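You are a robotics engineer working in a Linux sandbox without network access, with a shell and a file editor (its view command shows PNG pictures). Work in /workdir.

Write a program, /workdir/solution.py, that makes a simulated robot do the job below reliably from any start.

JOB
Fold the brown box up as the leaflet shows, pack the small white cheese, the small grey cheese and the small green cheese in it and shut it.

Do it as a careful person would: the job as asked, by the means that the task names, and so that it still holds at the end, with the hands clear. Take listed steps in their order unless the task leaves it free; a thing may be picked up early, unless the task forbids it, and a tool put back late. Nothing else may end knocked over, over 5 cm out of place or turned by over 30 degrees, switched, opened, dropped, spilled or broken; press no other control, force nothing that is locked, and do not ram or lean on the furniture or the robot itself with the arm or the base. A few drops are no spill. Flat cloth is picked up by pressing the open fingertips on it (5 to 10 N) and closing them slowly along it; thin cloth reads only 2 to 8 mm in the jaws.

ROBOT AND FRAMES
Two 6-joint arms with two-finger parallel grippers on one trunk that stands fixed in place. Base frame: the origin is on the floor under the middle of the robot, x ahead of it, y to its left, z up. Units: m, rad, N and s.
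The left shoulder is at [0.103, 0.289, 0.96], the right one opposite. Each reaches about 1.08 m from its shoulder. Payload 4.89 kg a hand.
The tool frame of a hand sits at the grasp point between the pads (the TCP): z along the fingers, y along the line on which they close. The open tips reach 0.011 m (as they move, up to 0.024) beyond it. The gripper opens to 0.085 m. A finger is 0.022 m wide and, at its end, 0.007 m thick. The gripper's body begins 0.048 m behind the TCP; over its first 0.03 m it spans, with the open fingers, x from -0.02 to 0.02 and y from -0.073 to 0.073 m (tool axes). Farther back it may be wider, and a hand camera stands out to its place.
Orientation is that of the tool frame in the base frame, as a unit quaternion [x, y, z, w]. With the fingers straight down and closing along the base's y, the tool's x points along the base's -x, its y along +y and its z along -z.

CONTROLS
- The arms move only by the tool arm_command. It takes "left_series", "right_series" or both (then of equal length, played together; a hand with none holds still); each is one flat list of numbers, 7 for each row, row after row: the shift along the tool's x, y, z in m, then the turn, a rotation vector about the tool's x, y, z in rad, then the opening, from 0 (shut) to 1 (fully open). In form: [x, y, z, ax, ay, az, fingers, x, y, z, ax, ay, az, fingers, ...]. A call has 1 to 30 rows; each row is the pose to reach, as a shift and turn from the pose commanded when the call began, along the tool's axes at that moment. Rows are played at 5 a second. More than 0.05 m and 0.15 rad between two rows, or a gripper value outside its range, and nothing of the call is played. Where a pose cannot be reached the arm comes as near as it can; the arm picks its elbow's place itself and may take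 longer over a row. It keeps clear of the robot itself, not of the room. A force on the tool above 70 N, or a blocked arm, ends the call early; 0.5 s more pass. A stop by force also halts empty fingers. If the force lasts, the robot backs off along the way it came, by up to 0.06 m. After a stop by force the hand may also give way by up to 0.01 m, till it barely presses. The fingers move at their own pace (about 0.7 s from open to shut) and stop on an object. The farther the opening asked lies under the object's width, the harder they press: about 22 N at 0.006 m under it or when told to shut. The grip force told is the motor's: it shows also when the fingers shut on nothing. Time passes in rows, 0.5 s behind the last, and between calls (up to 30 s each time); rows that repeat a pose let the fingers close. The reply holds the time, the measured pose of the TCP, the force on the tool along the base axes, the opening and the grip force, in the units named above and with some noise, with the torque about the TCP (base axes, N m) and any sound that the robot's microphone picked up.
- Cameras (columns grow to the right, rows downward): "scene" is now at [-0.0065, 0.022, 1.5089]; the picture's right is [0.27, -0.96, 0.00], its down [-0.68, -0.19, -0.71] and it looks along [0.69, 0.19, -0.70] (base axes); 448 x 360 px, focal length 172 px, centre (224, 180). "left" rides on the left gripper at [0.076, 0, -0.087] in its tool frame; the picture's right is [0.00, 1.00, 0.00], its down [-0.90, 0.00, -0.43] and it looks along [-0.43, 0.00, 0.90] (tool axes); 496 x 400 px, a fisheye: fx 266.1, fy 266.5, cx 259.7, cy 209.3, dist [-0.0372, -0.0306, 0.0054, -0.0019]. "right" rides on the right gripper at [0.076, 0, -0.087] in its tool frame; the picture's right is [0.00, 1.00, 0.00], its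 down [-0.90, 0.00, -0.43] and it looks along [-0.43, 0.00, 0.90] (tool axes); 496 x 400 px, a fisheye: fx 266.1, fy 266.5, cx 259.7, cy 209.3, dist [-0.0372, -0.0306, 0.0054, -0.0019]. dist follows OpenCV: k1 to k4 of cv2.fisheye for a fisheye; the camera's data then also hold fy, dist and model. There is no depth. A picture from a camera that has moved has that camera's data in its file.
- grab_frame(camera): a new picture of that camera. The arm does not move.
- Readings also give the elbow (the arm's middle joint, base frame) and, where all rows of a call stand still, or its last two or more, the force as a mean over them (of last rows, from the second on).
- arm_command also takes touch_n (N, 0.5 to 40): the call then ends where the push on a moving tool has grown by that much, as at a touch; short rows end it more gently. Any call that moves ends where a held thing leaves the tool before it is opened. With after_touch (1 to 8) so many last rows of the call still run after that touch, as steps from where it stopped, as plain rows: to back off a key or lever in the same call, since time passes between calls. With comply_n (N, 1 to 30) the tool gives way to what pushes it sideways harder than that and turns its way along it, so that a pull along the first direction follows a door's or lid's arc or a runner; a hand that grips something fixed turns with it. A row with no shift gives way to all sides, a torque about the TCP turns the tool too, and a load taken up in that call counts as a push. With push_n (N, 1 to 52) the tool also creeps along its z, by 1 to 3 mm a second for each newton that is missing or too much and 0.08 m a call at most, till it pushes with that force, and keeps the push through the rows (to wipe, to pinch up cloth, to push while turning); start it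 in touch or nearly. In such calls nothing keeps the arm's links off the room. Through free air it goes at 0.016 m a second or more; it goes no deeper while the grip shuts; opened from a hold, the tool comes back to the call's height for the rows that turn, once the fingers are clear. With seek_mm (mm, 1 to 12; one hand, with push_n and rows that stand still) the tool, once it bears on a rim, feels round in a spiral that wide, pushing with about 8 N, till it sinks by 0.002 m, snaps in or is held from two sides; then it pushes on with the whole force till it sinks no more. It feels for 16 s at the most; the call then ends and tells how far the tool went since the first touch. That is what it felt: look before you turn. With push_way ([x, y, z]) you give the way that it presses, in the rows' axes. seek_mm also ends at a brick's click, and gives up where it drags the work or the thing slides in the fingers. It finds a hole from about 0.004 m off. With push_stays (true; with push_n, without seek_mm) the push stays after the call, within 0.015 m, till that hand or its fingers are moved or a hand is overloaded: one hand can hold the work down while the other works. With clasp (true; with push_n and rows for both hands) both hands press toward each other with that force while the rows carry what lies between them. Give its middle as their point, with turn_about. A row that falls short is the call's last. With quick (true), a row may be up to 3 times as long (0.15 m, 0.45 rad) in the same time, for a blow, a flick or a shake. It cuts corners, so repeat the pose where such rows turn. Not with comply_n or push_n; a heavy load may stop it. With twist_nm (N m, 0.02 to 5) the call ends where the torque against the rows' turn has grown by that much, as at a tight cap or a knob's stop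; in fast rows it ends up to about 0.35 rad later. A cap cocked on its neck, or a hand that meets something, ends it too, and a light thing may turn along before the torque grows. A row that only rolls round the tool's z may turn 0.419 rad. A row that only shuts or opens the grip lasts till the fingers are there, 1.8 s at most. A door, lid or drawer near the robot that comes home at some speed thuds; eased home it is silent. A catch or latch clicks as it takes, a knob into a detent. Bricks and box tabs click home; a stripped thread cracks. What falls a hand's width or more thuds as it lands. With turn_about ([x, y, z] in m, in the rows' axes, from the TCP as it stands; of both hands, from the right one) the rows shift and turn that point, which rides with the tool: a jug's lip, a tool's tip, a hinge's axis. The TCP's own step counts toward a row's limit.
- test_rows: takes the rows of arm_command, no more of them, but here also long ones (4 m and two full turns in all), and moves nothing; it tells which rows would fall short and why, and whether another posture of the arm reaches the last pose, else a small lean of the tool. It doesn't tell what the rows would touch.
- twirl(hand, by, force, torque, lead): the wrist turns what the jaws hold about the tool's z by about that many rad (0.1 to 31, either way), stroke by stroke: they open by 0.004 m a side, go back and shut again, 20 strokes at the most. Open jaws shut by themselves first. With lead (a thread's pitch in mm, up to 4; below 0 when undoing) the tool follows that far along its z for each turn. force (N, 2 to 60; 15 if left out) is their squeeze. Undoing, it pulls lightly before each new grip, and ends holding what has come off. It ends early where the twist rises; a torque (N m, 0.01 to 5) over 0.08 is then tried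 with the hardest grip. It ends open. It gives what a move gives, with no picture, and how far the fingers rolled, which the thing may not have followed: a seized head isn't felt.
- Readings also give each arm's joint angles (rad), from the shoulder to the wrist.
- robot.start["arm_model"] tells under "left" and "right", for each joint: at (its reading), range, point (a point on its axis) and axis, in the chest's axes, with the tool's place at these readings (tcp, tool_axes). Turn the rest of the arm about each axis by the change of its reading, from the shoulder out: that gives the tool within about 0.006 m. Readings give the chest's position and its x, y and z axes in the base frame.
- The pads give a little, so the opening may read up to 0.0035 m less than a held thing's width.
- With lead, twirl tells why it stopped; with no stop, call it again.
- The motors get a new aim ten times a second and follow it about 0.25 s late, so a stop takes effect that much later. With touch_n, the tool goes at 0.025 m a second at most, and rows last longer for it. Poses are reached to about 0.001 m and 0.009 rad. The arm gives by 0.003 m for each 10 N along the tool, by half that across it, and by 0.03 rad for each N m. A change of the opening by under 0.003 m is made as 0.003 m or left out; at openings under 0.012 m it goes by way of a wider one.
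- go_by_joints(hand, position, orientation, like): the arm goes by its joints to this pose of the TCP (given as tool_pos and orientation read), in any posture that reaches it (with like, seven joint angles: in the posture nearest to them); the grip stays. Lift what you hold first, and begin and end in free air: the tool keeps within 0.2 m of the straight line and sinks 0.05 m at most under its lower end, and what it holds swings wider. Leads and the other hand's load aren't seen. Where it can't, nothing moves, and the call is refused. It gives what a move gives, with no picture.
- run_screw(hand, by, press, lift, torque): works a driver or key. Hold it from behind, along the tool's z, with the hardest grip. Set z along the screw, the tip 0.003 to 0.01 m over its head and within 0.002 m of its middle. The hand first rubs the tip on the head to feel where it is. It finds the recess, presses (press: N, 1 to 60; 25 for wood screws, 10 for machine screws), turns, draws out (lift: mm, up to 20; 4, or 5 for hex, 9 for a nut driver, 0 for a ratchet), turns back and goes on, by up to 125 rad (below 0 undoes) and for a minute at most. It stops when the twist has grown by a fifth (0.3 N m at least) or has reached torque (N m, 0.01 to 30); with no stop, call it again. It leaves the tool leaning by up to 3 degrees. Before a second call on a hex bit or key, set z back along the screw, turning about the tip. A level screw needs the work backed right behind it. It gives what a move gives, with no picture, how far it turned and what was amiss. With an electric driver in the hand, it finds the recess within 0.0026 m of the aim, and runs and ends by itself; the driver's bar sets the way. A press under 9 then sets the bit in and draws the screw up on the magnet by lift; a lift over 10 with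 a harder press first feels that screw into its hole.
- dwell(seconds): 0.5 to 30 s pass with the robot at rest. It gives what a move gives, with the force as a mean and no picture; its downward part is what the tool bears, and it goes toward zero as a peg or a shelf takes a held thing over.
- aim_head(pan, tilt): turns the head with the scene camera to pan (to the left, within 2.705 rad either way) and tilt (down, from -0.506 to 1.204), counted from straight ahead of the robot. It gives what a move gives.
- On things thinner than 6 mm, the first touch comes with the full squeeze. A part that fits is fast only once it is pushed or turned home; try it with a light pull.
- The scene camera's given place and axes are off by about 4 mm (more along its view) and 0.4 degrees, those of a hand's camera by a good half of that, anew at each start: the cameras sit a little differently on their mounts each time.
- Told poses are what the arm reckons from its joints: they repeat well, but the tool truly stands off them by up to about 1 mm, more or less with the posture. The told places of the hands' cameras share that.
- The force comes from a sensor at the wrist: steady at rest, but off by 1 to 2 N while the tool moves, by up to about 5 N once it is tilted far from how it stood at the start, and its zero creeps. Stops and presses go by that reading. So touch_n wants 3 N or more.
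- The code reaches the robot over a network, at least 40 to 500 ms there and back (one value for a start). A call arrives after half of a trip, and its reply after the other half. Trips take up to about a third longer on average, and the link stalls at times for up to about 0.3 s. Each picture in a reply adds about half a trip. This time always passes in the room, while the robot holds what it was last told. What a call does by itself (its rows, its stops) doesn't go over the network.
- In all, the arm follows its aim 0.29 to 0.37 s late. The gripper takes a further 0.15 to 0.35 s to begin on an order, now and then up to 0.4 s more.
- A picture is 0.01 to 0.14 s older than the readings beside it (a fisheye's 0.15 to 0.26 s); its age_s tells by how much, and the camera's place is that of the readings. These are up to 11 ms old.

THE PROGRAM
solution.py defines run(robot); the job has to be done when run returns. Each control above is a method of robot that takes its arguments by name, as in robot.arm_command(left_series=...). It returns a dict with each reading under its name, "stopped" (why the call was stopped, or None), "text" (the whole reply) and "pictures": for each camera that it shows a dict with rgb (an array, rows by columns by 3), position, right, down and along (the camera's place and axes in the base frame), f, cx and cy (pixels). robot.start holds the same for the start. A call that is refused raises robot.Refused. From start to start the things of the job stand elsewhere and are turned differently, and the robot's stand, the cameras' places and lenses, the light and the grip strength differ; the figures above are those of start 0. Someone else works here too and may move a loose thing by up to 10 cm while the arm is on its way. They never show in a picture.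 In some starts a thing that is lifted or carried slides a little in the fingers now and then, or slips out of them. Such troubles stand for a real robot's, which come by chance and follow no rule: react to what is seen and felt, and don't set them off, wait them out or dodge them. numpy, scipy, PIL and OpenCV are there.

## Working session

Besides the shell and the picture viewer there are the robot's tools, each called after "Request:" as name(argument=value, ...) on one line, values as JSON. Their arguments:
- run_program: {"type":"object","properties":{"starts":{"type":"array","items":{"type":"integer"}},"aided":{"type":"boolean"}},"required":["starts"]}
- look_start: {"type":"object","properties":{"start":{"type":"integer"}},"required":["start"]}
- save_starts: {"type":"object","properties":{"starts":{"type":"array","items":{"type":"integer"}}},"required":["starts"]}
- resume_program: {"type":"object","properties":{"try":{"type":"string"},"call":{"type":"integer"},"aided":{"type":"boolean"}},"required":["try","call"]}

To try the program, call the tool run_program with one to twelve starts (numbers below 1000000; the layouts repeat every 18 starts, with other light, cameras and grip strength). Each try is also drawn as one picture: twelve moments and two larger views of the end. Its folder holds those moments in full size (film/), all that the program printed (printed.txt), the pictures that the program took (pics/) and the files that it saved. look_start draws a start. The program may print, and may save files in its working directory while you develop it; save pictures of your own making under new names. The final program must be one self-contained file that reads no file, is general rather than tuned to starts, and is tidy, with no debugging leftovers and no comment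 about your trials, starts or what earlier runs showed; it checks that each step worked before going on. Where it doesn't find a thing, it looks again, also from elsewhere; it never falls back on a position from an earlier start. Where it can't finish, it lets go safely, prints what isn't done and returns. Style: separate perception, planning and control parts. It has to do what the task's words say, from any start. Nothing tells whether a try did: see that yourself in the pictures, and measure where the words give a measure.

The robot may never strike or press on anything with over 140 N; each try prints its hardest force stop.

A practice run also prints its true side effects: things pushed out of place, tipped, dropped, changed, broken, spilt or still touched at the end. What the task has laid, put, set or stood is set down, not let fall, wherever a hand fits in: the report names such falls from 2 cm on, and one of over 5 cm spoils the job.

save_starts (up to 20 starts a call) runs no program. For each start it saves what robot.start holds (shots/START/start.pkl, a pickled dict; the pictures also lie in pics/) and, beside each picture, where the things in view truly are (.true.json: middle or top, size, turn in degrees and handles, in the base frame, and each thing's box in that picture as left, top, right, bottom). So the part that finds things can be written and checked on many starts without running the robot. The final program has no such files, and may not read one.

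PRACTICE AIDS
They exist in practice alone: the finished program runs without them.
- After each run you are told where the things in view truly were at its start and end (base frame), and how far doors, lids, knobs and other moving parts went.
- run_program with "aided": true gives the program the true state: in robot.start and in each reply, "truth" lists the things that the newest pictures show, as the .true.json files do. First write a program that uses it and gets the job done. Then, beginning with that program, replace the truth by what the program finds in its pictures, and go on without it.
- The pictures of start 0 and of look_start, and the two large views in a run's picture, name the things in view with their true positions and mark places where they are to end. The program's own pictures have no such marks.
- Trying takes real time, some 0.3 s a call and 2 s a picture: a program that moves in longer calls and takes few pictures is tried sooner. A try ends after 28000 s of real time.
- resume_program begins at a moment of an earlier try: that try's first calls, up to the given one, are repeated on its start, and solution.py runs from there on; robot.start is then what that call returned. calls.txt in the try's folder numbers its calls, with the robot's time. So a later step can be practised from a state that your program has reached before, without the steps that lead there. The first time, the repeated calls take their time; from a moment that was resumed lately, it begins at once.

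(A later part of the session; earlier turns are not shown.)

```bash
cd /workdir && cat src/4_control.py
```

```text
# ---------------------------------------------------------------- control

DOWN = np.diag([-1.0, 1.0, -1.0])
ROW_SHIFT, ROW_TURN, ROWS = 45.0, 0.122, 30
HOLDING_FORCE = 1.3


def to_wrist(axes):
    """Tilt (two numbers) and roll of a tool against straight down; blending these never winds the wrist up."""
    axis = np.cross(DOWN[:, 2], axes[:, 2])
    tilt = axis * np.arctan2(np.linalg.norm(axis), -axes[2, 2]) / max(np.linalg.norm(axis), 1e-9)
    level = Rot.from_rotvec(-tilt).as_matrix() @ axes @ DOWN
    return np.array([tilt[0], tilt[1], np.arctan2(level[1, 0], level[0, 0])])


def from_wrist(wrist):
    return (Rot.from_rotvec([wrist[0], wrist[1], 0]) * Rot.from_rotvec([0, 0, wrist[2]])).as_matrix() @ DOWN


class Arms:
    """Moves the hands through poses (TCP, axes, opening in mm) and keeps the newest readings."""

    def __init__(self, robot):
        self.robot, self.reading, self.clicks = robot, robot.start, 0
        self.aim = {hand: (*self.measured(hand), min(OPEN, self.gap(hand))) for hand in HANDS}

    def measured(self, hand):
        return (np.array(self.reading[f'{hand}_tool_pos']),
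                Rot.from_quat(self.reading[f'{hand}_orientation']).as_matrix())

    def gap(self, hand):
        return self.reading[f'{hand}_finger_gap'] * 1e3

    def grip_force(self, hand):
        return self.reading[f'{hand}_finger_force']

    def force(self, hand):
        return np.array(self.reading[f'{hand}_ft_force'])

    def tip(self, hand):
        tcp, axes = self.measured(hand)
        return tcp + axes[:, 2] * tip_reach(self.gap(hand)) * 1e-3

    def resync(self, *hands):
        """Rows count from the commanded pose; with no load on a hand, that is the measured one."""
        for hand in hands:
            self.aim[hand] = (*self.measured(hand), self.aim[hand][2])

    def rows(self, paths, step):
        """Cut the hands' paths into rows that reach each of their poses together."""
        paths = {hand: [self.aim[hand], *(path if isinstance(path, list) else [path])] for hand, path in paths.items()}
        rows = {hand: [] for hand in paths}
        for k in range(1, max(map(len, paths.values()))):
            legs = {hand: (path[min(k - 1, len(path) - 1)], path[min(k, len(path) - 1)]) for hand, path in paths.items()}
            count = int(np.ceil(max(max(np.linalg.norm(b[0] - a[0]) * 1e3 / step,
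                                        np.linalg.norm(to_wrist(b[1]) - to_wrist(a[1])) / ROW_TURN, 1)
                                    for a, b in legs.values())))
            for hand, (a, b) in legs.items():
                rows[hand] += [(a[0] + (b[0] - a[0]) * t, from_wrist(to_wrist(a[1]) * (1 - t) + to_wrist(b[1]) * t), b[2])
                               for t in np.arange(1, count + 1) / count]
        return rows

    def series(self, hand, poses):
        start, axes, _ = self.aim[hand]
        return [float(value) for tcp, turned, gap in poses for value in (
            *(axes.T @ (tcp - start)), *Rot.from_matrix(axes.T @ turned).as_rotvec(), gap / OPEN)]

    def move(self, paths, step=ROW_SHIFT, **options):
        """Play a pose or a list of poses for each hand. True if the touch asked for ended the move."""
        rows = self.rows(paths, step)
        while any(rows.values()):
            self.reading = self.robot.arm_command(
                **{f'{hand}_series': self.series(hand, poses[:ROWS]) for hand, poses in rows.items()}, **options)
            self.clicks += self.reading['text'].count('click')
            self.aim.update({hand: poses[:ROWS][-1] for hand, poses in rows.items()})
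            stopped = self.reading['stopped'] or ('out of reach' in self.reading['text'] and 'a pose is out of reach')
            if not stopped:
                rows = {hand: poses[ROWS:] for hand, poses in rows.items()}
                continue
            self.resync(*rows)
            if 'as much as was asked' in stopped:
                return True
            if 'left the tool' not in stopped:
                raise Trouble(stopped)
            row = re.search(r'row (\d+)', stopped)
            rows = self.rows({hand: poses[int(row[1]) - 1 if row else -1:] for hand, poses in rows.items()}, step)
        return False

    def stay(self, hand, rows, gap=None, **options):
        tcp, axes, asked = self.aim[hand]
        self.move({hand: [(tcp, axes, asked if gap is None else gap)] * rows}, **options)

    def lift(self, hand, height):
        self.resync(hand)
        tcp, axes, gap = self.aim[hand]
        self.move({hand: (tcp + UP * height * 1e-3, axes, gap)})
        self.resync(hand)

    def withdraw(self, hand):
        """Let go of whatever the jaws hold and back the hand out along its fingers."""
        self.resync(hand)
        if self.grip_force(hand) > HOLDING_FORCE and self.gap(hand) > 2:
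            self.stay(hand, 3, gap=min(OPEN, self.gap(hand) + 14))
        tcp, axes, gap = self.aim[hand]
        if tcp[2] < TABLE + 0.2:
            self.move({hand: (tcp + UP * 0.03 - axes[:, 2] * 0.08, axes, gap)})
        self.resync(hand)

    def dwell(self, seconds):
        self.reading = self.robot.dwell(seconds=seconds)
        self.clicks += self.reading['text'].count('click')


def hold_down(arms, box, hand, spot, body, camera, force):
    """Press the card onto the table with shut fingers; the push stays until the hand is moved."""
    arms.move({hand: [box.pose((*spot, up), body, camera) for up in (90, 12)]})
    arms.resync(hand)
    arms.move({hand: box.pose((*spot, -3), body, camera)}, touch_n=4)
    way = unit([*0.2 * unit(ARM_BASES[hand] - arms.tip(hand)[:2]), -1])
    arms.stay(hand, 6, push_n=force, push_stays=True, push_way=(way @ arms.aim[hand][1]).tolist())


def slide_blank(arms, box, goal):
    """Clasp the flat blank between its ends and slide it over the table."""
    arms.move({hand: [clasp_pose(box, hand, 9, up) for up in (70, 9)] for hand in HANDS})
    arms.resync(*HANDS)
    floor = {}
    for hand in HANDS:
        arms.move({hand: clasp_pose(box, hand, 9, -3)}, touch_n=3)
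        floor[hand] = box.local(arms.tip(hand))[2]
    free = arms.force(box.rear) - arms.force(box.front)
    arms.move({hand: [clasp_pose(box, hand, out, floor[hand]) for out in (7, -2.8)] for hand in HANDS}, step=5)
    clasped = (arms.force(box.rear) - arms.force(box.front) - free) @ box.axes[:, 1] > 5
    if not clasped:
        raise Trouble('the blank is not between the hands')
    arms.move({hand: [clasp_pose(frame, hand, -2.8, floor[hand]) for frame in slide(box, goal)] for hand in HANDS})
    arms.move({hand: [clasp_pose(goal, hand, 9, floor[hand] + up) for up in (1, 90)] for hand in HANDS})


def feel_hinge(arms, hand, hinge):
    """The hinge as it truly lies, found by touching the table and then the flat panel's free edge."""
    arms.move({hand: [hinge.pose(hinge.length + 7, up) for up in (75, 8)]})
    arms.resync(hand)
    arms.move({hand: hinge.pose(hinge.length + 7, -2.5)}, touch_n=3)
    floor = hinge.spot(arms.tip(hand))[1]
    arms.move({hand: hinge.pose(hinge.length + 5, floor + 1)})
    if not arms.move({hand: hinge.pose(hinge.length - 7, floor + 0.8)}, touch_n=5):
        raise Trouble('the edge of the card is not where it was seen')
    return hinge.shifted(hinge.spot(arms.tip(hand))[0] - hinge.length, floor)


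def pry(arms, hand, hinge, angles=(13, 27), squeeze=8):
    """Lift a flat panel a little by friction on its edge, so that it stays off the table. Gives the felt hinge."""
    for harder in (0, 2, 4):
        felt, radius = feel_hinge(arms, hand, hinge), hinge.length - squeeze - harder
        arms.move({hand: [felt.pose(radius, -0.6)] + [felt.pose(*radius * ray(angle)) for angle in angles]})
        pressed = arms.force(hand)
        arms.move({hand: [felt.pose(felt.length + 5, up) for up in (16, 1)]})
        if (pressed - arms.force(hand)) @ hinge.box.axes @ hinge.out > 3:
            return felt
    raise Trouble('the card does not lift')


def raise_panel(arms, hand, hinge, flat, top, lever, tilt, seconds):
    """Swing a panel up to the angle top, keep it there for a moment, and let it spring back."""
    if flat:
        hinge = pry(arms, hand, hinge)
    else:
        arms.move({hand: [hinge.pose(hinge.length + 7, up) for up in (75, 3)]})
    angles = (5, 18, 31, 44, 54, 62, *range(70, top - 5, 12), top)
    arms.move({hand: [panel_pose(hinge, angle, lever, tilt) for angle in angles]})
    if seconds:
        arms.dwell(seconds)
    arms.move({hand: [panel_pose(hinge, angle, lever, tilt) for angle in (top - 20, top - 40)]
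               + [hinge.pose(32, 38, tilt / 2), hinge.pose(32, 90)]})


def raise_side(arms, box, side, flat):
    if side == FAR:
        hand, holder, Y, tilt, hold = box.rear, box.front, 25, 8, ((58, 25), lean(30), TO_ROBOT)
    else:
        hand, holder, Y, tilt, hold = box.front, box.rear, 0, 25, ((-42, 10), lean(-4, 22), (1, 1.2, 0))
    hinge = Hinge(box, (side * SIDE_CREASE, Y, 0), (side, 0, 0), SIDE_EDGE - SIDE_CREASE)
    arms.move({hand: hinge.pose(55, 90), holder: box.pose((*hold[0], 90), *hold[1:])})
    hold_down(arms, box, holder, *hold, 35)
    raise_panel(arms, hand, hinge, flat, 146, 33, tilt, 4)
    arms.lift(holder, 85)


def fold_ears(arms, box, end, upright, top):
    """Sweep both ears of one end inward, past square, while the other hand holds the base."""
    hand, holder = (box.rear, box.front) if end > 0 else (box.front, box.rear)
    hold = (0, -end * 38), lean(0, -end * 22), (0, -end, 0)
    arms.move({hand: ear_pose(box, NEAR, end, upright, 0, 30, 80), holder: box.pose((*hold[0], 100), *hold[1:])})
    hold_down(arms, box, holder, *hold, 35)
    for side in (NEAR, FAR):
        def ear(*where):
            return ear_pose(box, side, end, upright, *where)

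        arms.move({hand: [ear(0, 30, 65), ear(0, 30), *map(ear, range(0, 91, 15)), *map(ear, np.linspace(105, top, 5))]})
        arms.dwell(3)
        arms.move({hand: [*map(ear, (top - 25, top - 50, 70, 50)), ear(50, 0, 60)]})
    arms.lift(holder, 85)


def crease_inner_wall(arms, box):
    """Break the inner wall's crease while the front wall still lies flat. Gives the felt hinge of the front wall."""
    hand, top = box.front, 145
    hinge = pry(arms, hand, Hinge(box, (0, -134.5, 0), TO_FRONT, 50.5), (14, 28, 42, 55), 9.5)
    arms.move({hand: [inner_wall_pose(hinge, angle, np.interp(angle, [30, 90], [42, 45]), 10) for angle in range(15, 91, 15)]
               + [inner_wall_pose(hinge, angle, 35) for angle in (100, 115, 130, top)]})
    arms.dwell(3)
    arms.move({hand: [inner_wall_pose(hinge, *way) for way in ((120, 42), (85, 48), (60, 52), (62, 90))]})
    return hinge.shifted(-53, 0)


def roll_front(arms, box, angles):
    """Raise the front wall, roll the inner wall over the ears and press its tabs into their slots."""
    hand, holder, X = box.front, box.rear, 40
    hinge = Hinge(box, (0, FRONT_CREASE, 0), TO_FRONT, 58)
    hold = (0, 40), lean(0, 22), TO_LID
    arms.move({hand: hinge.pose(110, 100), holder: box.pose((*hold[0], 100), *hold[1:])})
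    hold_down(arms, box, holder, *hold, 35)
    if angles.get('inner wall', 0) < 30:
        hinge = crease_inner_wall(arms, box)
    if angles.get('front wall', 0) < 20:
        arms.move({hand: [wall_jaws(hinge, X, 74, 80, 8)] * 3 + [wall_jaws(hinge, X, 70, 1, 8)]})
        arms.move({hand: [wall_jaws(hinge, X, *52 * ray(angle), 8) for angle in (0, 13, 27)]})
    else:
        arms.move({hand: [wall_jaws(hinge, X, 62, 100, 8)] * 3 + [wall_jaws(hinge, X, 60, 25, 8)]})
    arms.move({hand: [front_wall_pose(hinge, X, angle) for angle in (40, 50, 60, 70, 80, 89)]})
    arms.move({hand: [wall_jaws(hinge, X, 2, 48, 38, gap) for gap in (85, 70, 52, 34, 34, 34, 34)]})
    arms.move({hand: [wall_jaws(hinge, X, 2, up, tilt, 34, aside)
                      for up, tilt, aside in ((46, 15, 0), (44, 0, 8), (34, 0, 15), (23, 0, 15))]})
    for gap in (25, 16, 8):
        arms.move({hand: [wall_jaws(hinge, X, 2, 21, 0, gap, 15)] * 3})
    arms.lift(holder, 85)
    press_wall_top(arms, hinge, holder)
    arms.stay(hand, 3, gap=30)
    arms.lift(hand, 85)


def press_wall_top(arms, hinge, hand):
    def over(up, out=-3.5, tilt=0):
        return hinge.box.pose(hinge.root + hinge.out * out + (-42, 0, up), lean(-12, tilt), TO_LID)

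    arms.move({hand: [over(95, -80, 10), over(75), over(62)]})
    arms.resync(hand)
    arms.move({hand: over(45)}, touch_n=5)
    for force in (25, 40, 50):
        arms.stay(hand, 6, push_n=force)
    arms.lift(hand, 60)
    arms.move({hand: over(110, -140, 10)})


def lid_hold(side):
    """Where and how the front hand holds the flat lid down, away from the wing on this side."""
    return ((42, 195), lean(14, -28), TO_FRONT) if side == FAR else ((-38, 195), lean(8, -34), TO_FRONT)


def raise_lid_edge(arms, box, hinge, hold, flat, top, tilt, seconds):
    arms.move({box.rear: hinge.pose(hinge.length + 30, 120), box.front: box.pose((hold[0][0], 60, 130), *hold[1:])})
    hold_down(arms, box, box.front, *hold, 40)
    raise_panel(arms, box.rear, hinge, flat, top, 28, tilt, seconds)
    arms.lift(box.front, 85)


def raise_wing(arms, box, side, flat):
    hinge = Hinge(box, (side * WING_CREASE, 205, 0), (side, 0, 0), WING_EDGE - WING_CREASE)
    raise_lid_edge(arms, box, hinge, lid_hold(side), flat, 153, 8 if side == FAR else 15, 4)


def raise_flap(arms, box, flat):
    """Crease the flap only lightly: its spring against the front wall is what keeps the lid shut."""
    hinge = Hinge(box, (-25, FLAP_CREASE, 0), TO_LID, LID_END - FLAP_CREASE, TO_LID)
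    raise_lid_edge(arms, box, hinge, lid_hold(NEAR), flat, 102, 10, 0)


def raise_back(arms, box, flat):
    """Swing back wall and lid up, first by the flap and then by the lid, while the front wall is held."""
    hand, hinge = box.rear, Hinge(box, (0, BACK_CREASE, 0), TO_LID, 0, TO_LID)

    def swing(radius, angle):
        return hinge.pose(*radius * ray(angle), np.interp(angle, [50, 90], [45, 15]))

    def bend(angle):
        return hinge.pose(*on_lid(angle, 124) - (BACK_CREASE, 0), 15)

    arms.move({box.front: [box.pose((0, -78, up), gap=30) for up in (95, 27)], hand: hinge.pose(255, 110, 35)})
    arms.stay(box.front, 4, gap=5)
    if arms.grip_force(box.front) < 5:
        raise Trouble('the front wall is not in the jaws')
    if flat:
        arms.move({hand: [hinge.pose(250, 22, 35), hinge.pose(232, 15, 35)] + [
            hinge.pose(*radius * ray(angle), 35) for radius, angle in
            ((215, 4), (214, 10), (212, 18), (209, 26), (206, 34), (204, 42), (201, 51), (199, 60))]})
        arms.move({hand: [swing(*way) for way in ((205, 48), (212, 36), (218, 24))]})
    arms.move({hand: [swing(230, 14)] + [swing(172, angle) for angle in (14, 26, 38, 50, 62, 76, 90)] + [bend(102), bend(118)]})
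    arms.dwell(3)
    arms.move({hand: [bend(100), bend(90)] + [swing(174, angle) for angle in (75, 60, 45, 35)] + [swing(230, 28)]})
    arms.stay(box.front, 3, gap=40)
    arms.lift(box.front, 85)


def shut_lid(arms, box):
    """Swing the lid over, guide its flap in behind the front wall and press it home."""
    front, rear = box.front, box.rear
    arms.move({front: front_jaws(box, -100, 110), rear: lid_pusher(box, 35)})
    arms.move({front: [front_jaws(box, -100, 32), front_jaws(box, -83, 32)]})
    arms.move({rear: [lid_pusher(box, angle) for angle in (50, 62, 76, 90)]
               + [rear_jaws(box, on_lid(*way), 35) for way in ((105, 116), (120, 102))]})
    arms.move({rear: [rear_jaws(box, on_lid(*way), 35) for way in ((132, 92), (143, 82))]
               + [lid_straddle(box, 153, 9), lid_straddle(box, 155)]})
    arms.move({front: [front_jaws(box, -125, 40), front_jaws(box, -125, 105), flap_guide(box, 155, 50, 33, -8)]})
    for lid, *flap in ((157, 58, 33, 0), (160, 72, 25, 1), (160, 90, 15, 2), (160, 104, 10, 3), (165, 100, 10, 3),
                       (168.5, 96, 10, 3)):
        arms.move({front: flap_guide(box, lid, *flap), rear: lid_straddle(box, lid - 1)})
    arms.move({rear: [lid_straddle(box, angle) for angle in (171, 172.5, 174)]})
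    arms.move({front: [front_jaws(box, -80, 60, 10), front_jaws(box, -100, 70, 10)]})
    arms.move({rear: [lid_straddle(box, angle) for angle in (176, 178, 180, 182)]})
    arms.dwell(6)
    arms.move({rear: [lid_straddle(box, *way) for way in ((181, 5), (176, 6), (170, 8))]})
    arms.lift(rear, 90)


def grip_cheese(arms, hand, place, side, tilt):
    """Close the jaws on a cheese in small steps, no harder than it takes to carry it."""
    arms.move({hand: cheese_pose(place, side, tilt, 22, 76)})
    if arms.move({hand: cheese_pose(place, side, tilt, 3.5, 76)}, touch_n=4):
        raise Trouble('the fingers met something beside the cheese')
    for gap in (57, 54, 51, 48):
        arms.stay(hand, 3, gap=gap)
        if arms.grip_force(hand) > HOLDING_FORCE:
            return gap
    raise Trouble('the jaws closed on nothing')


def carry_cheese(arms, hand, place, side, target, target_side, tilt, over_wall):
    """Pick a cheese up, carry it low, lift it over the box's wall if there is one, and set it down."""
    gap = grip_cheese(arms, hand, place, side, tilt)
    way = [(place, side, 28), (target, target_side, 28)]
    if over_wall:
        outside = target + unit(place - target) * min(0.2, np.linalg.norm(place - target))
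        way[1:] = (outside, target_side, 28), (outside, target_side, 62), (target, target_side, 62)
    arms.move({hand: [cheese_pose(spot, camera, tilt, up, gap) for spot, camera, up in way]})
    if arms.grip_force(hand) < HOLDING_FORCE / 2:
        raise Trouble('the cheese slipped out of the jaws')
    arms.move({hand: cheese_pose(target, target_side, tilt, 22, gap)})
    arms.move({hand: cheese_pose(target, target_side, tilt, 2, gap)}, touch_n=3)
    arms.stay(hand, 3, gap=63)
    arms.lift(hand, 80)
```

```bash
cd /workdir && cat src/5_job.py
```

```text
# ---------------------------------------------------------------- the job

TRIES = 4
SURVEY_STATIONS = ((0.66, 0.2), (0.80, 0.17), (0.72, 0.36), (0.80, 0.30), (0.70, 0.13))
LOCKED = {'front wall': 90, 'wall top': 80, 'inner wall': 100, 'near side': 88, 'far side': 88,
          'near front ear': 90, 'far front ear': 90}
SHUT = {'back wall': 88, 'lid': 92, 'flap': 88}


class Job:
    """Keeps what is known of the box and the cheeses, and does each step until it is seen to have worked."""

    def __init__(self, robot):
        self.robot, self.arms = robot, Arms(robot)
        self.mounts = {hand: np.zeros(6) for hand in HANDS}
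        self.table = self.box = None
        self.views, self.clutter = [], []
        self.angles, self.cheeses, self.packed, self.empty_places = {}, {}, {}, []

    def look(self, poses):
        self.arms.move({hand: [pose] * 4 for hand, pose in poses.items()})
        self.views = [View(hand, self.robot.grab_frame(camera=hand)['pictures'][hand], self.mounts[hand], self.table)
                      for hand in poses]
        return self.views

    def attempt(self, action, *arguments):
        """Do an action. If it goes wrong, say so and take the hands away."""
        try:
            action(*arguments)
            return True
        except (Trouble, self.robot.Refused) as trouble:
            print(f'{action.__name__}: {trouble}')
            self.let_go()
            return False

    def let_go(self):
        for hand in HANDS:
            try:
                self.arms.withdraw(hand)
            except (Trouble, self.robot.Refused) as trouble:
                print(f'the {hand} hand could not back off: {trouble}')

    def find_things(self):
        views = self.look(survey_poses(*SURVEY_STATIONS[0]))
        self.table = Table(views)
        for view in views:
            view.table = self.table
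        views = views + self.look(survey_poses(*SURVEY_STATIONS[1]))
        box = search_box(views, frame_at((self.table.front + 0.2, -0.1)), {}, 320, 180)
        self.box = Frame(box.x, box.y, box.heading)
        self.spot_cheeses(views)
        self.find_cheeses()
        covered = covered_places(views)
        self.clutter = covered[(room(covered, [self.box], SLIDING_AREA) > 10) & apart(covered, self.cheeses.values(), 0.06)]

    def spot_cheeses(self, views):
        for kind in set(CHEESES) - self.cheeses.keys() - self.packed.keys():
            taken = [*self.cheeses.values(), *self.packed.values(), *self.empty_places]
            place = find_cheese(views, kind, np.array([self.table.front + 0.25, 0]), 600, taken)
            if place is not None:
                self.cheeses[kind] = place

    def find_cheeses(self):
        """Look from one place after another until every cheese is found."""
        for station in (*SURVEY_STATIONS, None):
            missing = set(CHEESES) - self.cheeses.keys() - self.packed.keys()
            if not missing:
                return
            if station:
                self.spot_cheeses(self.look(survey_poses(*station)))
        raise Trouble(f'no {" or ".join(sorted(missing))} cheese is to be seen')

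    def locate_box(self, unsure=(), camera=TO_ROBOT):
        """Fit the box's pose anew, leaving out the panels whose angles are unsure."""
        panels = [name for name in PANELS if name not in unsure and (
            not self.angles.get(name) or self.angles.get('front wall') == 90 and name in LOCKED)]
        for swing in (30, 60, 180, 180):
            poses = inspection_poses(self.box, camera)
            if self.angles.get('back wall', 0) > 20 and self.angles.get('lid', 0) < 70:
                del poses[self.box.rear]
            box = fit_box(self.look(poses), self.box, self.angles, panels)
            if box is not None:
                self.box = box
                return
            self.box = search_box(self.views, self.box, self.angles, 160, swing)
        raise Trouble('the box is not to be seen')

    def calibrate(self):
        """Correct the cameras' mounts on the flat blank, seen with the hands rolled three ways."""
        views = [view for camera in (TO_LID, TO_FRONT, TO_ROBOT) for view in self.look(inspection_poses(self.box, camera))]
        box = fit_box(views, self.box, {}, PANELS, calibrate=True)
        if box is None:
            for mount in self.mounts.values():
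                mount[:] = 0
            self.locate_box()
        else:
            self.box = box

    def aim_at_cheese(self, hand, kind, tilt):
        """Look at a cheese from close by. Gives its place and the side to take it from."""
        expected = self.cheeses.pop(kind)
        others = [*self.cheeses.values(), *self.packed.values()]
        place = find_cheese(self.look({hand: cheese_pose(expected, grip_side(hand, expected, others), tilt, 88, OPEN)}),
                            kind, expected, 130, others)
        if place is None:
            self.empty_places.append(expected)
            raise Trouble(f'the {kind} cheese is not where it was seen')
        self.cheeses[kind] = place
        if np.linalg.norm(place - expected) > 0.03:
            raise Trouble(f'the {kind} cheese has moved')
        return place, grip_side(hand, place, others)

    def shift_cheese(self, kind, hand, target):
        idle = HANDS[hand == HANDS[0]]
        tilt = grip_tilt(hand, self.cheeses[kind], target)
        self.arms.move({idle: parking_pose(idle)})
        place, side = self.aim_at_cheese(hand, kind, tilt)
        del self.cheeses[kind]
        carry_cheese(self.arms, hand, place, side, target, grip_side(hand, target, self.cheeses.values()), tilt, False)
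        self.cheeses[kind] = target

    def make_room(self, goal):
        """Shift the cheeses out of the blank's way and into easy reach of the hand that packs."""
        for _ in range(3 * TRIES):
            self.find_cheeses()
            shift = next_shift(self.cheeses, self.box, goal, self.table, self.clutter)
            if shift is None:
                return
            self.attempt(self.shift_cheese, *shift)
        raise Trouble('the cheeses cannot be moved out of the way')

    def lay_out(self):
        """Bring the flat blank to the place where it is folded."""
        goal = work_place(self.box, self.table)
        for _ in range(TRIES):
            self.make_room(goal)
            seen = self.box
            self.locate_box()
            if np.linalg.norm(self.box.origin - seen.origin) > 0.02:
                continue
            if self.attempt(slide_blank, self.arms, self.box, goal):
                self.box = goal
            self.locate_box()
            if np.linalg.norm(self.box.origin - goal.origin) < 0.01 and abs(self.box.turn_to(goal)) < 0.05:
                return self.calibrate()
        raise Trouble('the blank cannot be slid into place')

    def crease_angle(self, name):
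        states = sorted(range(0, 101, 5), key=lambda angle: abs(angle - self.angles[name]))
        return likeliest(self.views, self.box, self.angles, [{name: angle} for angle in states])[name]

    def fold(self, action, expected, least, camera=TO_ROBOT):
        """Repeat an action until the creases named in least are seen to stand at those angles or more."""
        for _ in range(TRIES):
            self.attempt(action)
            self.angles.update(expected)
            self.locate_box(expected, camera)
            seen = {name: self.crease_angle(name) for name in least}
            if all(seen[name] >= least[name] for name in least):
                return
            self.angles.update(seen)
        raise Trouble(f'the {" or ".join(least)} does not stay folded')

    def is_flat(self, name):
        return self.angles.get(name, 0) < 15

    def fold_sides(self):
        for side in (FAR, NEAR):
            name = f'{NAMES[side]} side'
            self.fold(lambda: raise_side(self.arms, self.box, side, self.is_flat(name)), {name: 78}, {name: 65})

    def fold_front_ears(self):
        ears = ('near front ear', 'far front ear')
        self.fold(lambda: fold_ears(self.arms, self.box, -1, 81, 150), dict.fromkeys(ears, 84), dict.fromkeys(ears, 55))

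    def lock_front(self):
        loose = {name: self.angles.get(name, 0) for name in LOCKED}
        outcomes = [LOCKED, loose] + [{**loose, 'front wall': wall, 'wall top': top, 'inner wall': 70}
                                      for wall, top in ((0, 8), (25, 8), (45, 25), (65, 30))]
        for _ in range(TRIES):
            clicks = self.arms.clicks
            self.attempt(roll_front, self.arms, self.box, self.angles)
            self.angles.update(LOCKED)
            self.locate_box(unsure=LOCKED)
            self.angles.update(likeliest(self.views, self.box, self.angles, outcomes))
            if self.angles['front wall'] == 90 and self.arms.clicks > clicks:
                return
        raise Trouble('the front wall does not lock')

    def fold_back_ears(self):
        ears = ('near back ear', 'far back ear')
        self.fold(lambda: fold_ears(self.arms, self.box, 1, 89, 164), dict.fromkeys(ears, 93),
                  dict.fromkeys(ears, 55), TO_FRONT)

    def crease_lid(self):
        for side in (FAR, NEAR):
            name = f'{NAMES[side]} wing'
            self.fold(lambda: raise_wing(self.arms, self.box, side, self.is_flat(name)), {name: 86}, {name: 70})
        self.fold(lambda: raise_flap(self.arms, self.box, self.is_flat('flap')), {'flap': 48}, {'flap': 30})

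    def fold_back(self):
        self.fold(lambda: raise_back(self.arms, self.box, self.is_flat('back wall')),
                  {'back wall': 40, 'lid': 14}, {'back wall': 25})

    def pack_cheese(self, kind):
        hand = self.box.front
        tilt = grip_tilt(hand, self.cheeses[kind])
        place, side = self.aim_at_cheese(hand, kind, tilt)
        target, target_side = box_spot(self.box, self.packed.values())
        del self.cheeses[kind]
        carry_cheese(self.arms, hand, place, side, target, target_side, tilt, True)

    def pack(self):
        for kind in CHEESES:
            for _ in range(TRIES):
                self.find_cheeses()
                self.attempt(self.pack_cheese, kind)
                self.locate_box()
                place = find_cheese(self.views, kind, self.box.origin[:2], 300, self.packed.values())
                if place is not None and in_box(place, self.box):
                    self.cheeses.pop(kind, None)
                    self.packed[kind] = place
                    break
                if place is not None:
                    self.cheeses[kind] = place
            else:
                raise Trouble(f'the {kind} cheese is not in the box')

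    def shut(self):
        outcomes = [SHUT, {**SHUT, 'lid': 84}, {**SHUT, 'lid': 75}, {**SHUT, 'flap': 50}] + [
            {'back wall': wall, 'lid': lid, 'flap': 50} for wall, lid in ((45, 20), (45, 50), (70, 60))]
        for _ in range(TRIES):
            self.attempt(shut_lid, self.arms, self.box)
            self.angles.update(SHUT)
            self.locate_box(unsure=SHUT)
            outcome = likeliest(self.views, self.box, self.angles, outcomes)
            if outcome is SHUT:
                return
            self.angles.update(outcome)
        raise Trouble('the lid does not stay shut')

    def steps(self):
        return (('find the box and the cheeses', self.find_things), ('lay the blank out', self.lay_out),
                ('raise the sides', self.fold_sides), ('fold the front ears in', self.fold_front_ears),
                ('roll and lock the front wall', self.lock_front), ('fold the back ears in', self.fold_back_ears),
                ('crease the wings and the flap', self.crease_lid), ('raise the back wall', self.fold_back),
                ('pack the cheeses', self.pack), ('shut the box', self.shut))


def run(robot):
    job = Job(robot)
    steps = job.steps()
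    for index, (_, step) in enumerate(steps):
        if not job.attempt(step):
            print('Not done:', '; '.join(name for name, _ in steps[index:]))
            return
    print('The box is folded, packed and shut.')
```

```bash
cd /workdir && cp -r src dev/src_038 && cat dev/spy.py && cat tools/build.py && cat tools/lib.py && sed -n 1,80p tools/dry.py
```

```text
# ---------------------------------------------------------------- DEV ONLY
import inspect, pickle, base64, time, traceback
SHORT={'right side':'Rs','left side':'Ls','right front ear':'Rfe','left front ear':'Lfe','right back ear':'Rbe','left back ear':'Lbe','front wall':'fw','wall top':'wt','inner wall':'iw','back wall':'bw','lid':'lid','lid flap':'flap','right lid wing':'Rw','left lid wing':'Lw'}
def fm(v,d=1): return '('+' '.join(f'{x:.{d}f}' for x in v)+')'
_print=print
class Spy:
    def __init__(s,robot):
        s.r=robot; s.start=robot.start; s.Refused=robot.Refused; s.n=CFG.get('call',0); s.job=None; s.f=open('log.txt','w'); s.th={}; s.shots=[]; s.last=robot.start; s.note(robot.start)
    def w(s,*a): _print(*a,file=s.f,flush=True)
    def note(s,r):
        s.last=r; s.now={t['name']:t for t in r.get('truth',[])}; s.th.update(s.now)
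    def truebox(s):
        th=s.now if 'brown box' in s.now else s.th
        if 'brown box' not in th: return None
        b=th['brown box']; c=np.array(b['centre'][:2]); a=np.radians(b['yaw']+90)
        M={'back wall':(0,81.5),'front wall':(0,-81.5),'right side':(86.5,0),'left side':(-86.5,0)}
        P=[(np.zeros(2),c)]+[(np.array(v)*1e-3,np.array(th['brown box '+k]['pivot'][:2])) for k,v in M.items() if 'brown box '+k in th]
        if 'brown box lid flap' in th and abs(th['brown box lid flap']['pivot'][2]-0.741)<0.003:
            d=np.array(th['brown box lid flap']['pivot'][:2])-np.mean([w for m,w in P],0); a=np.arctan2(d[1],d[0]) if len(P)==5 else a
        ax=np.array([np.cos(a),np.sin(a)]); ex=np.array([ax[1],-ax[0]])
        c=np.mean([w-ex*m[0]-ax*m[1] for m,w in P],0)
        return Frame(c[0],c[1],a)
    def boxerr(s,b):
        t=s.truebox()
        return '-' if t is None or b is None else f'B{fm(b.local(t.origin)[:2])} {np.degrees(b.turn_to(t)):.1f}'
    def angs(s): return ' '.join(f"{v}={s.now['brown box '+k]['now']:.0f}" for k,v in SHORT.items() if 'brown box '+k in s.now and abs(s.now['brown box '+k]['now'])>1.5)
    def call(s,name,hands,**kw):
        fr=[f for f in inspect.stack(0)[2:] if f.function not in ('move','stay','dwell','lift','<listcomp>','look')][0]
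        s.n+=1
        try: r=getattr(s.r,name)(**kw)
        except s.Refused as e: s.w('REFUSED',e); raise
        s.note(r)
        if name=='grab_frame':
            s.shots.append(dict(n=s.n,hand=kw['camera'],picture=r['pictures'][kw['camera']],truth=s.now,angles=dict(s.job.angles),where=fr.function,box=s.job.box and (s.job.box.x,s.job.box.y,s.job.box.heading))); return r
        box=s.job.box or frame_at((0.75,-0.1)); out=f"#{s.n} {r['clock']:.1f} {fr.function}:{fr.lineno}"+''.join(f' {k}={v}' for k,v in kw.items() if k in('touch_n','push_n','seconds'))
        for h in hands:
            R=Rot.from_quat(r[h+'_orientation']).as_matrix(); g=r[h+'_finger_gap']*1e3
            out+=f" |{h[0].upper()}{fm(box.local(r[h+'_tool_pos']+R[:,2]*tip_reach(g)*1e-3))} F{fm(np.array(r[h+'_ft_force'])@box.axes,0)} g{g:.0f}/{r[h+'_finger_force']:.1f}"
        s.w(out,'|',s.angs(),s.boxerr(box) if 'brown box' in s.now else '')
        for l in r['text'].split('\n'):
            if l.strip() and not l.startswith(('clock','left_','right_','chest','head pan','right joints','left joints','stops so far')) and 'as much as was asked' not in l: s.w('    >>',l[:200])
        return r
    def arm_command(s,**kw): return s.call('arm_command',[h for h in HANDS if h+'_series' in kw],**kw)
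    def dwell(s,**kw): return s.call('dwell',[],**kw)
    def grab_frame(s,**kw): return s.call('grab_frame',[],**kw)
def run(robot):
    spy=Spy(robot); job=spy.job=Job(spy); G=globals()
    def say(*a): _print(*a); spy.w('!!',*a)
    G['print']=say
    f0,l0,c0=fit_box,likeliest,find_cheese
    def f1(views,box,angles,panels,calibrate=False):
        b=f0(views,box,angles,panels,calibrate); spy.w('  FIT',calibrate,'before',spy.boxerr(box),'after',spy.boxerr(b),{h:fm(m*1e3) for h,m in job.mounts.items()} if calibrate else ''); return b
    def l1(*a):
        r=l0(*a); spy.w('  SEEN',r,'true',spy.angs()); return r
    def c1(views,kind,*a):
        r=c0(views,kind,*a); t=spy.th.get(f'small {kind} cheese')
        spy.w('  CHEESE',kind,r if r is None else fm(r,3),'true',t and t['centre'],'err',fm((r-t['centre'][:2])*1e3) if t and r is not None else '-'); return r
    G.update(fit_box=f1,likeliest=l1,find_cheese=c1)
    if 'state' in CFG:
        st=pickle.loads(base64.b64decode(CFG['state']))
        job.box=Frame(*st['box']); job.table=Table.__new__(Table); job.table.__dict__.update(st['table'])
        for k in ('mounts','angles','cheeses','packed'): setattr(job,k,st[k])
        job.arms.aim=st['aim']
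    steps=job.steps(); t0=time.time()
    try:
        for i,(name,step) in enumerate(steps):
            if not CFG.get('first',0)<=i<=CFG.get('last',99): continue
            spy.w(f'== {i} {name} (after call {spy.n}, real {time.time()-t0:.0f})')
            if job.box: pickle.dump(dict(call=spy.n,box=(job.box.x,job.box.y,job.box.heading),table=job.table.__dict__,mounts=job.mounts,angles=job.angles,cheeses=job.cheeses,packed=job.packed,aim=job.arms.aim),open(f'state{i}.pkl','wb'))
            if not job.attempt(step): say('FAILED at',i,name); break
        else:
            say('done',spy.angs())
            pickle.dump(dict(call=spy.n,box=(job.box.x,job.box.y,job.box.heading),table=job.table.__dict__,mounts=job.mounts,angles=job.angles,cheeses=job.cheeses,packed=job.packed,aim=job.arms.aim),open(f'state{CFG.get("last",9)+1}.pkl','wb'))
    except Exception: say(traceback.format_exc())
    pickle.dump(dict(shots=spy.shots,mounts=job.mounts,table=job.table and job.table.__dict__),open('shots.pkl','wb'))
"""build.py final | dev [last] [run first]"""
import sys,glob,base64,pickle
src=''.join(open(f).read() for f in sorted(glob.glob('/workdir/src/*.py')))
if sys.argv[1]=='dev':
    cfg={'last':int(sys.argv[2]) if len(sys.argv)>2 else 9}
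    if len(sys.argv)>3:
        run=sorted(glob.glob(f'/workdir/runs/{sys.argv[3]}*'))[-1]; b=open(glob.glob(f'{run}/**/state{sys.argv[4]}.pkl',recursive=True)[0],'rb').read()
        cfg.update(first=int(sys.argv[4]),state=base64.b64encode(b).decode(),call=pickle.loads(b)['call']); print('resume',run,'call',cfg['call'])
    src+=open('/workdir/dev/spy.py').read()+f'CFG={cfg!r}\n'
open('/workdir/solution.py','w').write(src); compile(src,'solution.py','exec'); print(src.count('\n'),'lines')
import glob,pickle,sys
src=''.join(open(f).read() for f in sorted(glob.glob('/workdir/src/*.py')))
exec(compile(src,'src','exec'))
SHORT={'right side':'Rs','left side':'Ls','right front ear':'Rfe','left front ear':'Lfe','right back ear':'Rbe','left back ear':'Lbe','front wall':'fw','wall top':'wt','inner wall':'iw','back wall':'bw','lid':'lid','lid flap':'flap','right lid wing':'Rw','left lid wing':'Lw'}
def angs(t): return ' '.join(f"{v}={t['brown box '+k]['now']:.0f}" for k,v in SHORT.items() if 'brown box '+k in t and abs(t['brown box '+k]['now'])>1.5)
def load(run):
    d=pickle.load(open(glob.glob(f'/workdir/runs/{run}/shots.pkl')[0],'rb'))
    table=Table.__new__(Table); table.__dict__.update(d['table']); groups=[]
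    for s in d['shots']:
        s['view']=View(s['hand'],s['picture'],d['mounts'][s['hand']],table)
        if groups and groups[-1][-1]['n']==s['n']-1: groups[-1].append(s)
        else: groups.append([s])
    return groups
"""kinematic dry run of solution.py: reach, hand-hand clearance, table clearance"""
import sys,pickle,json,glob,numpy as np
sys.path.insert(0,'/workdir/tools')
from kin import *
def seg(a,b,r):
    n=max(2,int(np.linalg.norm(b-a)/0.015)+1); return [(*(a+(b-a)*t),r) for t in np.linspace(0,1,n)]
def tipr(gap): return (np.sqrt(57.5**2-(37-(85.4-gap)/2)**2)-33)*1e-3
def spheres(arm,q,gap):
    p,R,P,A=arm.fk(q); S={}
    lat=P[4]-P[3]; lat/=np.linalg.norm(lat); z=R[:,2]; wc=P[5]-0.1*z
    up=P[2]+lat*0.131
    S['upper']=seg(P[1],up,0.05); S['elbow']=seg(up+lat*0.02,P[2],0.065); S['fore']=seg(P[2],P[3],0.042)
    d=(wc-P[4])/np.linalg.norm(wc-P[4])
    S['w1']=seg(P[3]-lat*0.02,P[4],0.043); S['w2']=seg(P[4]-0.025*d,wc,0.043); S['w3']=seg(wc-0.025*z,P[5],0.043)
    S['palm']=seg(P[5],p-0.085*z,0.04)
    S['cam']=seg(p+R@[0.04,0,-0.115],p+R@[0.082,0,-0.102],0.024)
    t=tipr(gap); g=gap*5e-4; F=[]
    for s in (1,-1):
        for x in (-0.007,0.007):
            F+=seg(p+R@[x,s*(g+0.004),t-0.004],p+R@[x,s*(g+0.004),t-0.035],0.004)
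            F+=seg(p+R@[x,s*(g+0.008),t-0.037],p+R@[x,s*(g+0.022),t-0.05],0.009)
            F+=seg(p+R@[x,s*(g+0.022),t-0.05],p+R@[x,s*0.05,-0.08],0.01)
    S['finger']=F
    names=[k for k,v in S.items() for _ in v]
    return np.array([x for v in S.values() for x in v]),names
class Fake:
    class Refused(Exception): pass
    def __init__(s,start=14,box=None,init=None,verbose=True):
        d=pickle.load(open(f'/workdir/shots/{start}/start.pkl','rb')); s.arms=arms(start); s.verbose=verbose
        th={}
        for f in glob.glob(f'/workdir/shots/{start}/pics/*.true.json'):
            for t in json.load(open(f))['things']:
                if 'moves' not in t: th[t['name']]=t
        if box: th['brown box'].update(centre=[box[0],box[1],0.741],yaw=box[2])
        s.truth=list(th.values()); s.d=d; s.t=0; s.n=0
        s.q={h:a.at.copy() for h,a in s.arms.items()}; s.gap={h:85. for h in s.q}
        s.cmd={h:s.arms[h].fk(s.q[h])[:2] for h in s.q}; s.start=s.reply(); s.worst=[0,1,1]; s.tag=''; s.per={}
    def place(s,folder,call):
        pass
    def reply(s,stopped=None):
        r=dict(s.d); r.update(clock=s.t,stopped=stopped,text='',truth=s.truth)
        for h in s.q:
            p,R=s.cmd[h]
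            r[h+'_tool_pos']=list(p); r[h+'_orientation']=list(Rot.from_matrix(R).as_quat()); r[h+'_finger_gap']=s.gap[h]*1e-3; r[h+'_ft_force']=[0,0,0]; r[h+'_finger_force']=6
            r[h+'_joint angles']=[*s.q[h][:2],0,*s.q[h][2:]]
        return r
    def dwell(s,seconds): s.t+=seconds; s.n+=1; return s.reply()
    def aim_head(s,**k): return s.reply()
    def grab_frame(s,camera): s.n+=1; s.t+=0.5; return s.reply()
    def arm_command(s,left_series=None,right_series=None,**kw):
        ser={h:np.reshape(v,(-1,7)) for h,v in (('left',left_series),('right',right_series)) if v is not None}
        n=len(next(iter(ser.values()))); assert n<=30; c0=dict(s.cmd); s.n+=1; s.t+=n*0.2+0.8
        import inspect; fr=[f for f in inspect.stack(0)[1:] if f.function not in ('move','stay','lift','look')][0]
        if 'touch_n' in kw and fr.function in ('feel_hinge','hold_down','slide_blank','press_wall_top'):
            ser={h:v*([0.5 if kw['touch_n']>=4 else 0.76]*6+[1]) for h,v in ser.items()}
        we=(0,''); wc=(1,''); wt=(1,''); wl=(9,'')
        for k in range(n):
            for h,v in ser.items():
                p=c0[h][0]+c0[h][1]@v[k,:3]; R=c0[h][1]@Rot.from_rotvec(v[k,3:6]).as_matrix()
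                assert np.linalg.norm(p-s.cmd[h][0])<=0.0501 and Rot.from_matrix(R@s.cmd[h][1].T).magnitude()<=0.1501
                s.cmd[h]=(p,R); s.gap[h]=v[k,6]*85; a=s.arms[h]
                s.q[h],e=a.ik(p,R,s.q[h]); we=max(we,(e,h))
                m=np.minimum(s.q[h]-a.rng[:,0],a.rng[:,1]-s.q[h]); wl=min(wl,(m.min(),f'{h[0]}{m.argmin()}'))
            (A,an),(B,bn)=[spheres(s.arms[h],s.q[h],s.gap[h]) for h in ('left','right')]
            D=np.linalg.norm(A[:,None,:3]-B[None,:,:3],axis=2)-A[:,3:]-B[:,3]; i,j=np.unravel_index(D.argmin(),D.shape)
            wc=min(wc,(D.min(),an[i]+'/'+bn[j]))
            for X,nm,h in ((A,an,'L'),(B,bn,'R')):
                z=np.where((X[:,0]>0.56)&(np.array(nm)!='finger'),X[:,2]-X[:,3]-0.74,1); wt=min(wt,(z.min(),h+nm[z.argmin()]))
        bad=we[0]>3e-4 or wc[0]<0.015 or wt[0]<0.01 or wl[0]<0.15
        s.worst=[max(s.worst[0],we[0]),min(s.worst[1],wc[0]),min(s.worst[2],wt[0])]
        if s.verbose>1 or (bad and s.verbose):
            print(f'#{s.n} {fr.function}:{fr.lineno} ik {we[0]*1e3:.1f}{we[1][:1]} clear {wc[0]*1e3:.0f} {wc[1]} table {wt[0]*1e3:.0f} {wt[1]} limit {wl[0]:.2f} {wl[1]}',file=sys.stderr)
        r=s.reply('as much as was asked' if 'touch_n' in kw and fr.function!='grip_cheese' else None); r['text']='click' if 'push_n' in kw else ''; s.per[fr.function]=s.per.get(fr.function,0)+n*0.2+0.8; return r

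EDGES={0:(.624,.549,-.535),1:(.632,.55,-.583),2:(.64,.399,-.749),3:(.582,.501,-.553),4:(.586,.551,-.569),5:(.634,.454,-.747),6:(.58,.452,-.658),7:(.632,.498,-.605),8:(.636,.404,-.704),9:(.586,.502,-.654),10:(.58,.553,-.636),11:(.578,.399,-.655),12:(.588,.403,-.839),13:(.58,.35,-.777),14:(.588,.497,-.688),15:(.578,.4,-.629),16:(.59,.453,-.788),17:(.594,.348,-.833)}
def dry(start,v,steps):
    src=''.join(open(f).read() for f in sorted(glob.glob('/workdir/src/*.py')))
    src=src.replace('if not clasped','if False').replace('@ hinge.out > 3','@ hinge.out > -99')
    g={'__name__':'sol'}; exec(compile(src,'solution.py','exec'),g)
    f=Fake(start,verbose=v); th={t['name']:t for t in f.truth}; b=th['brown box']
```

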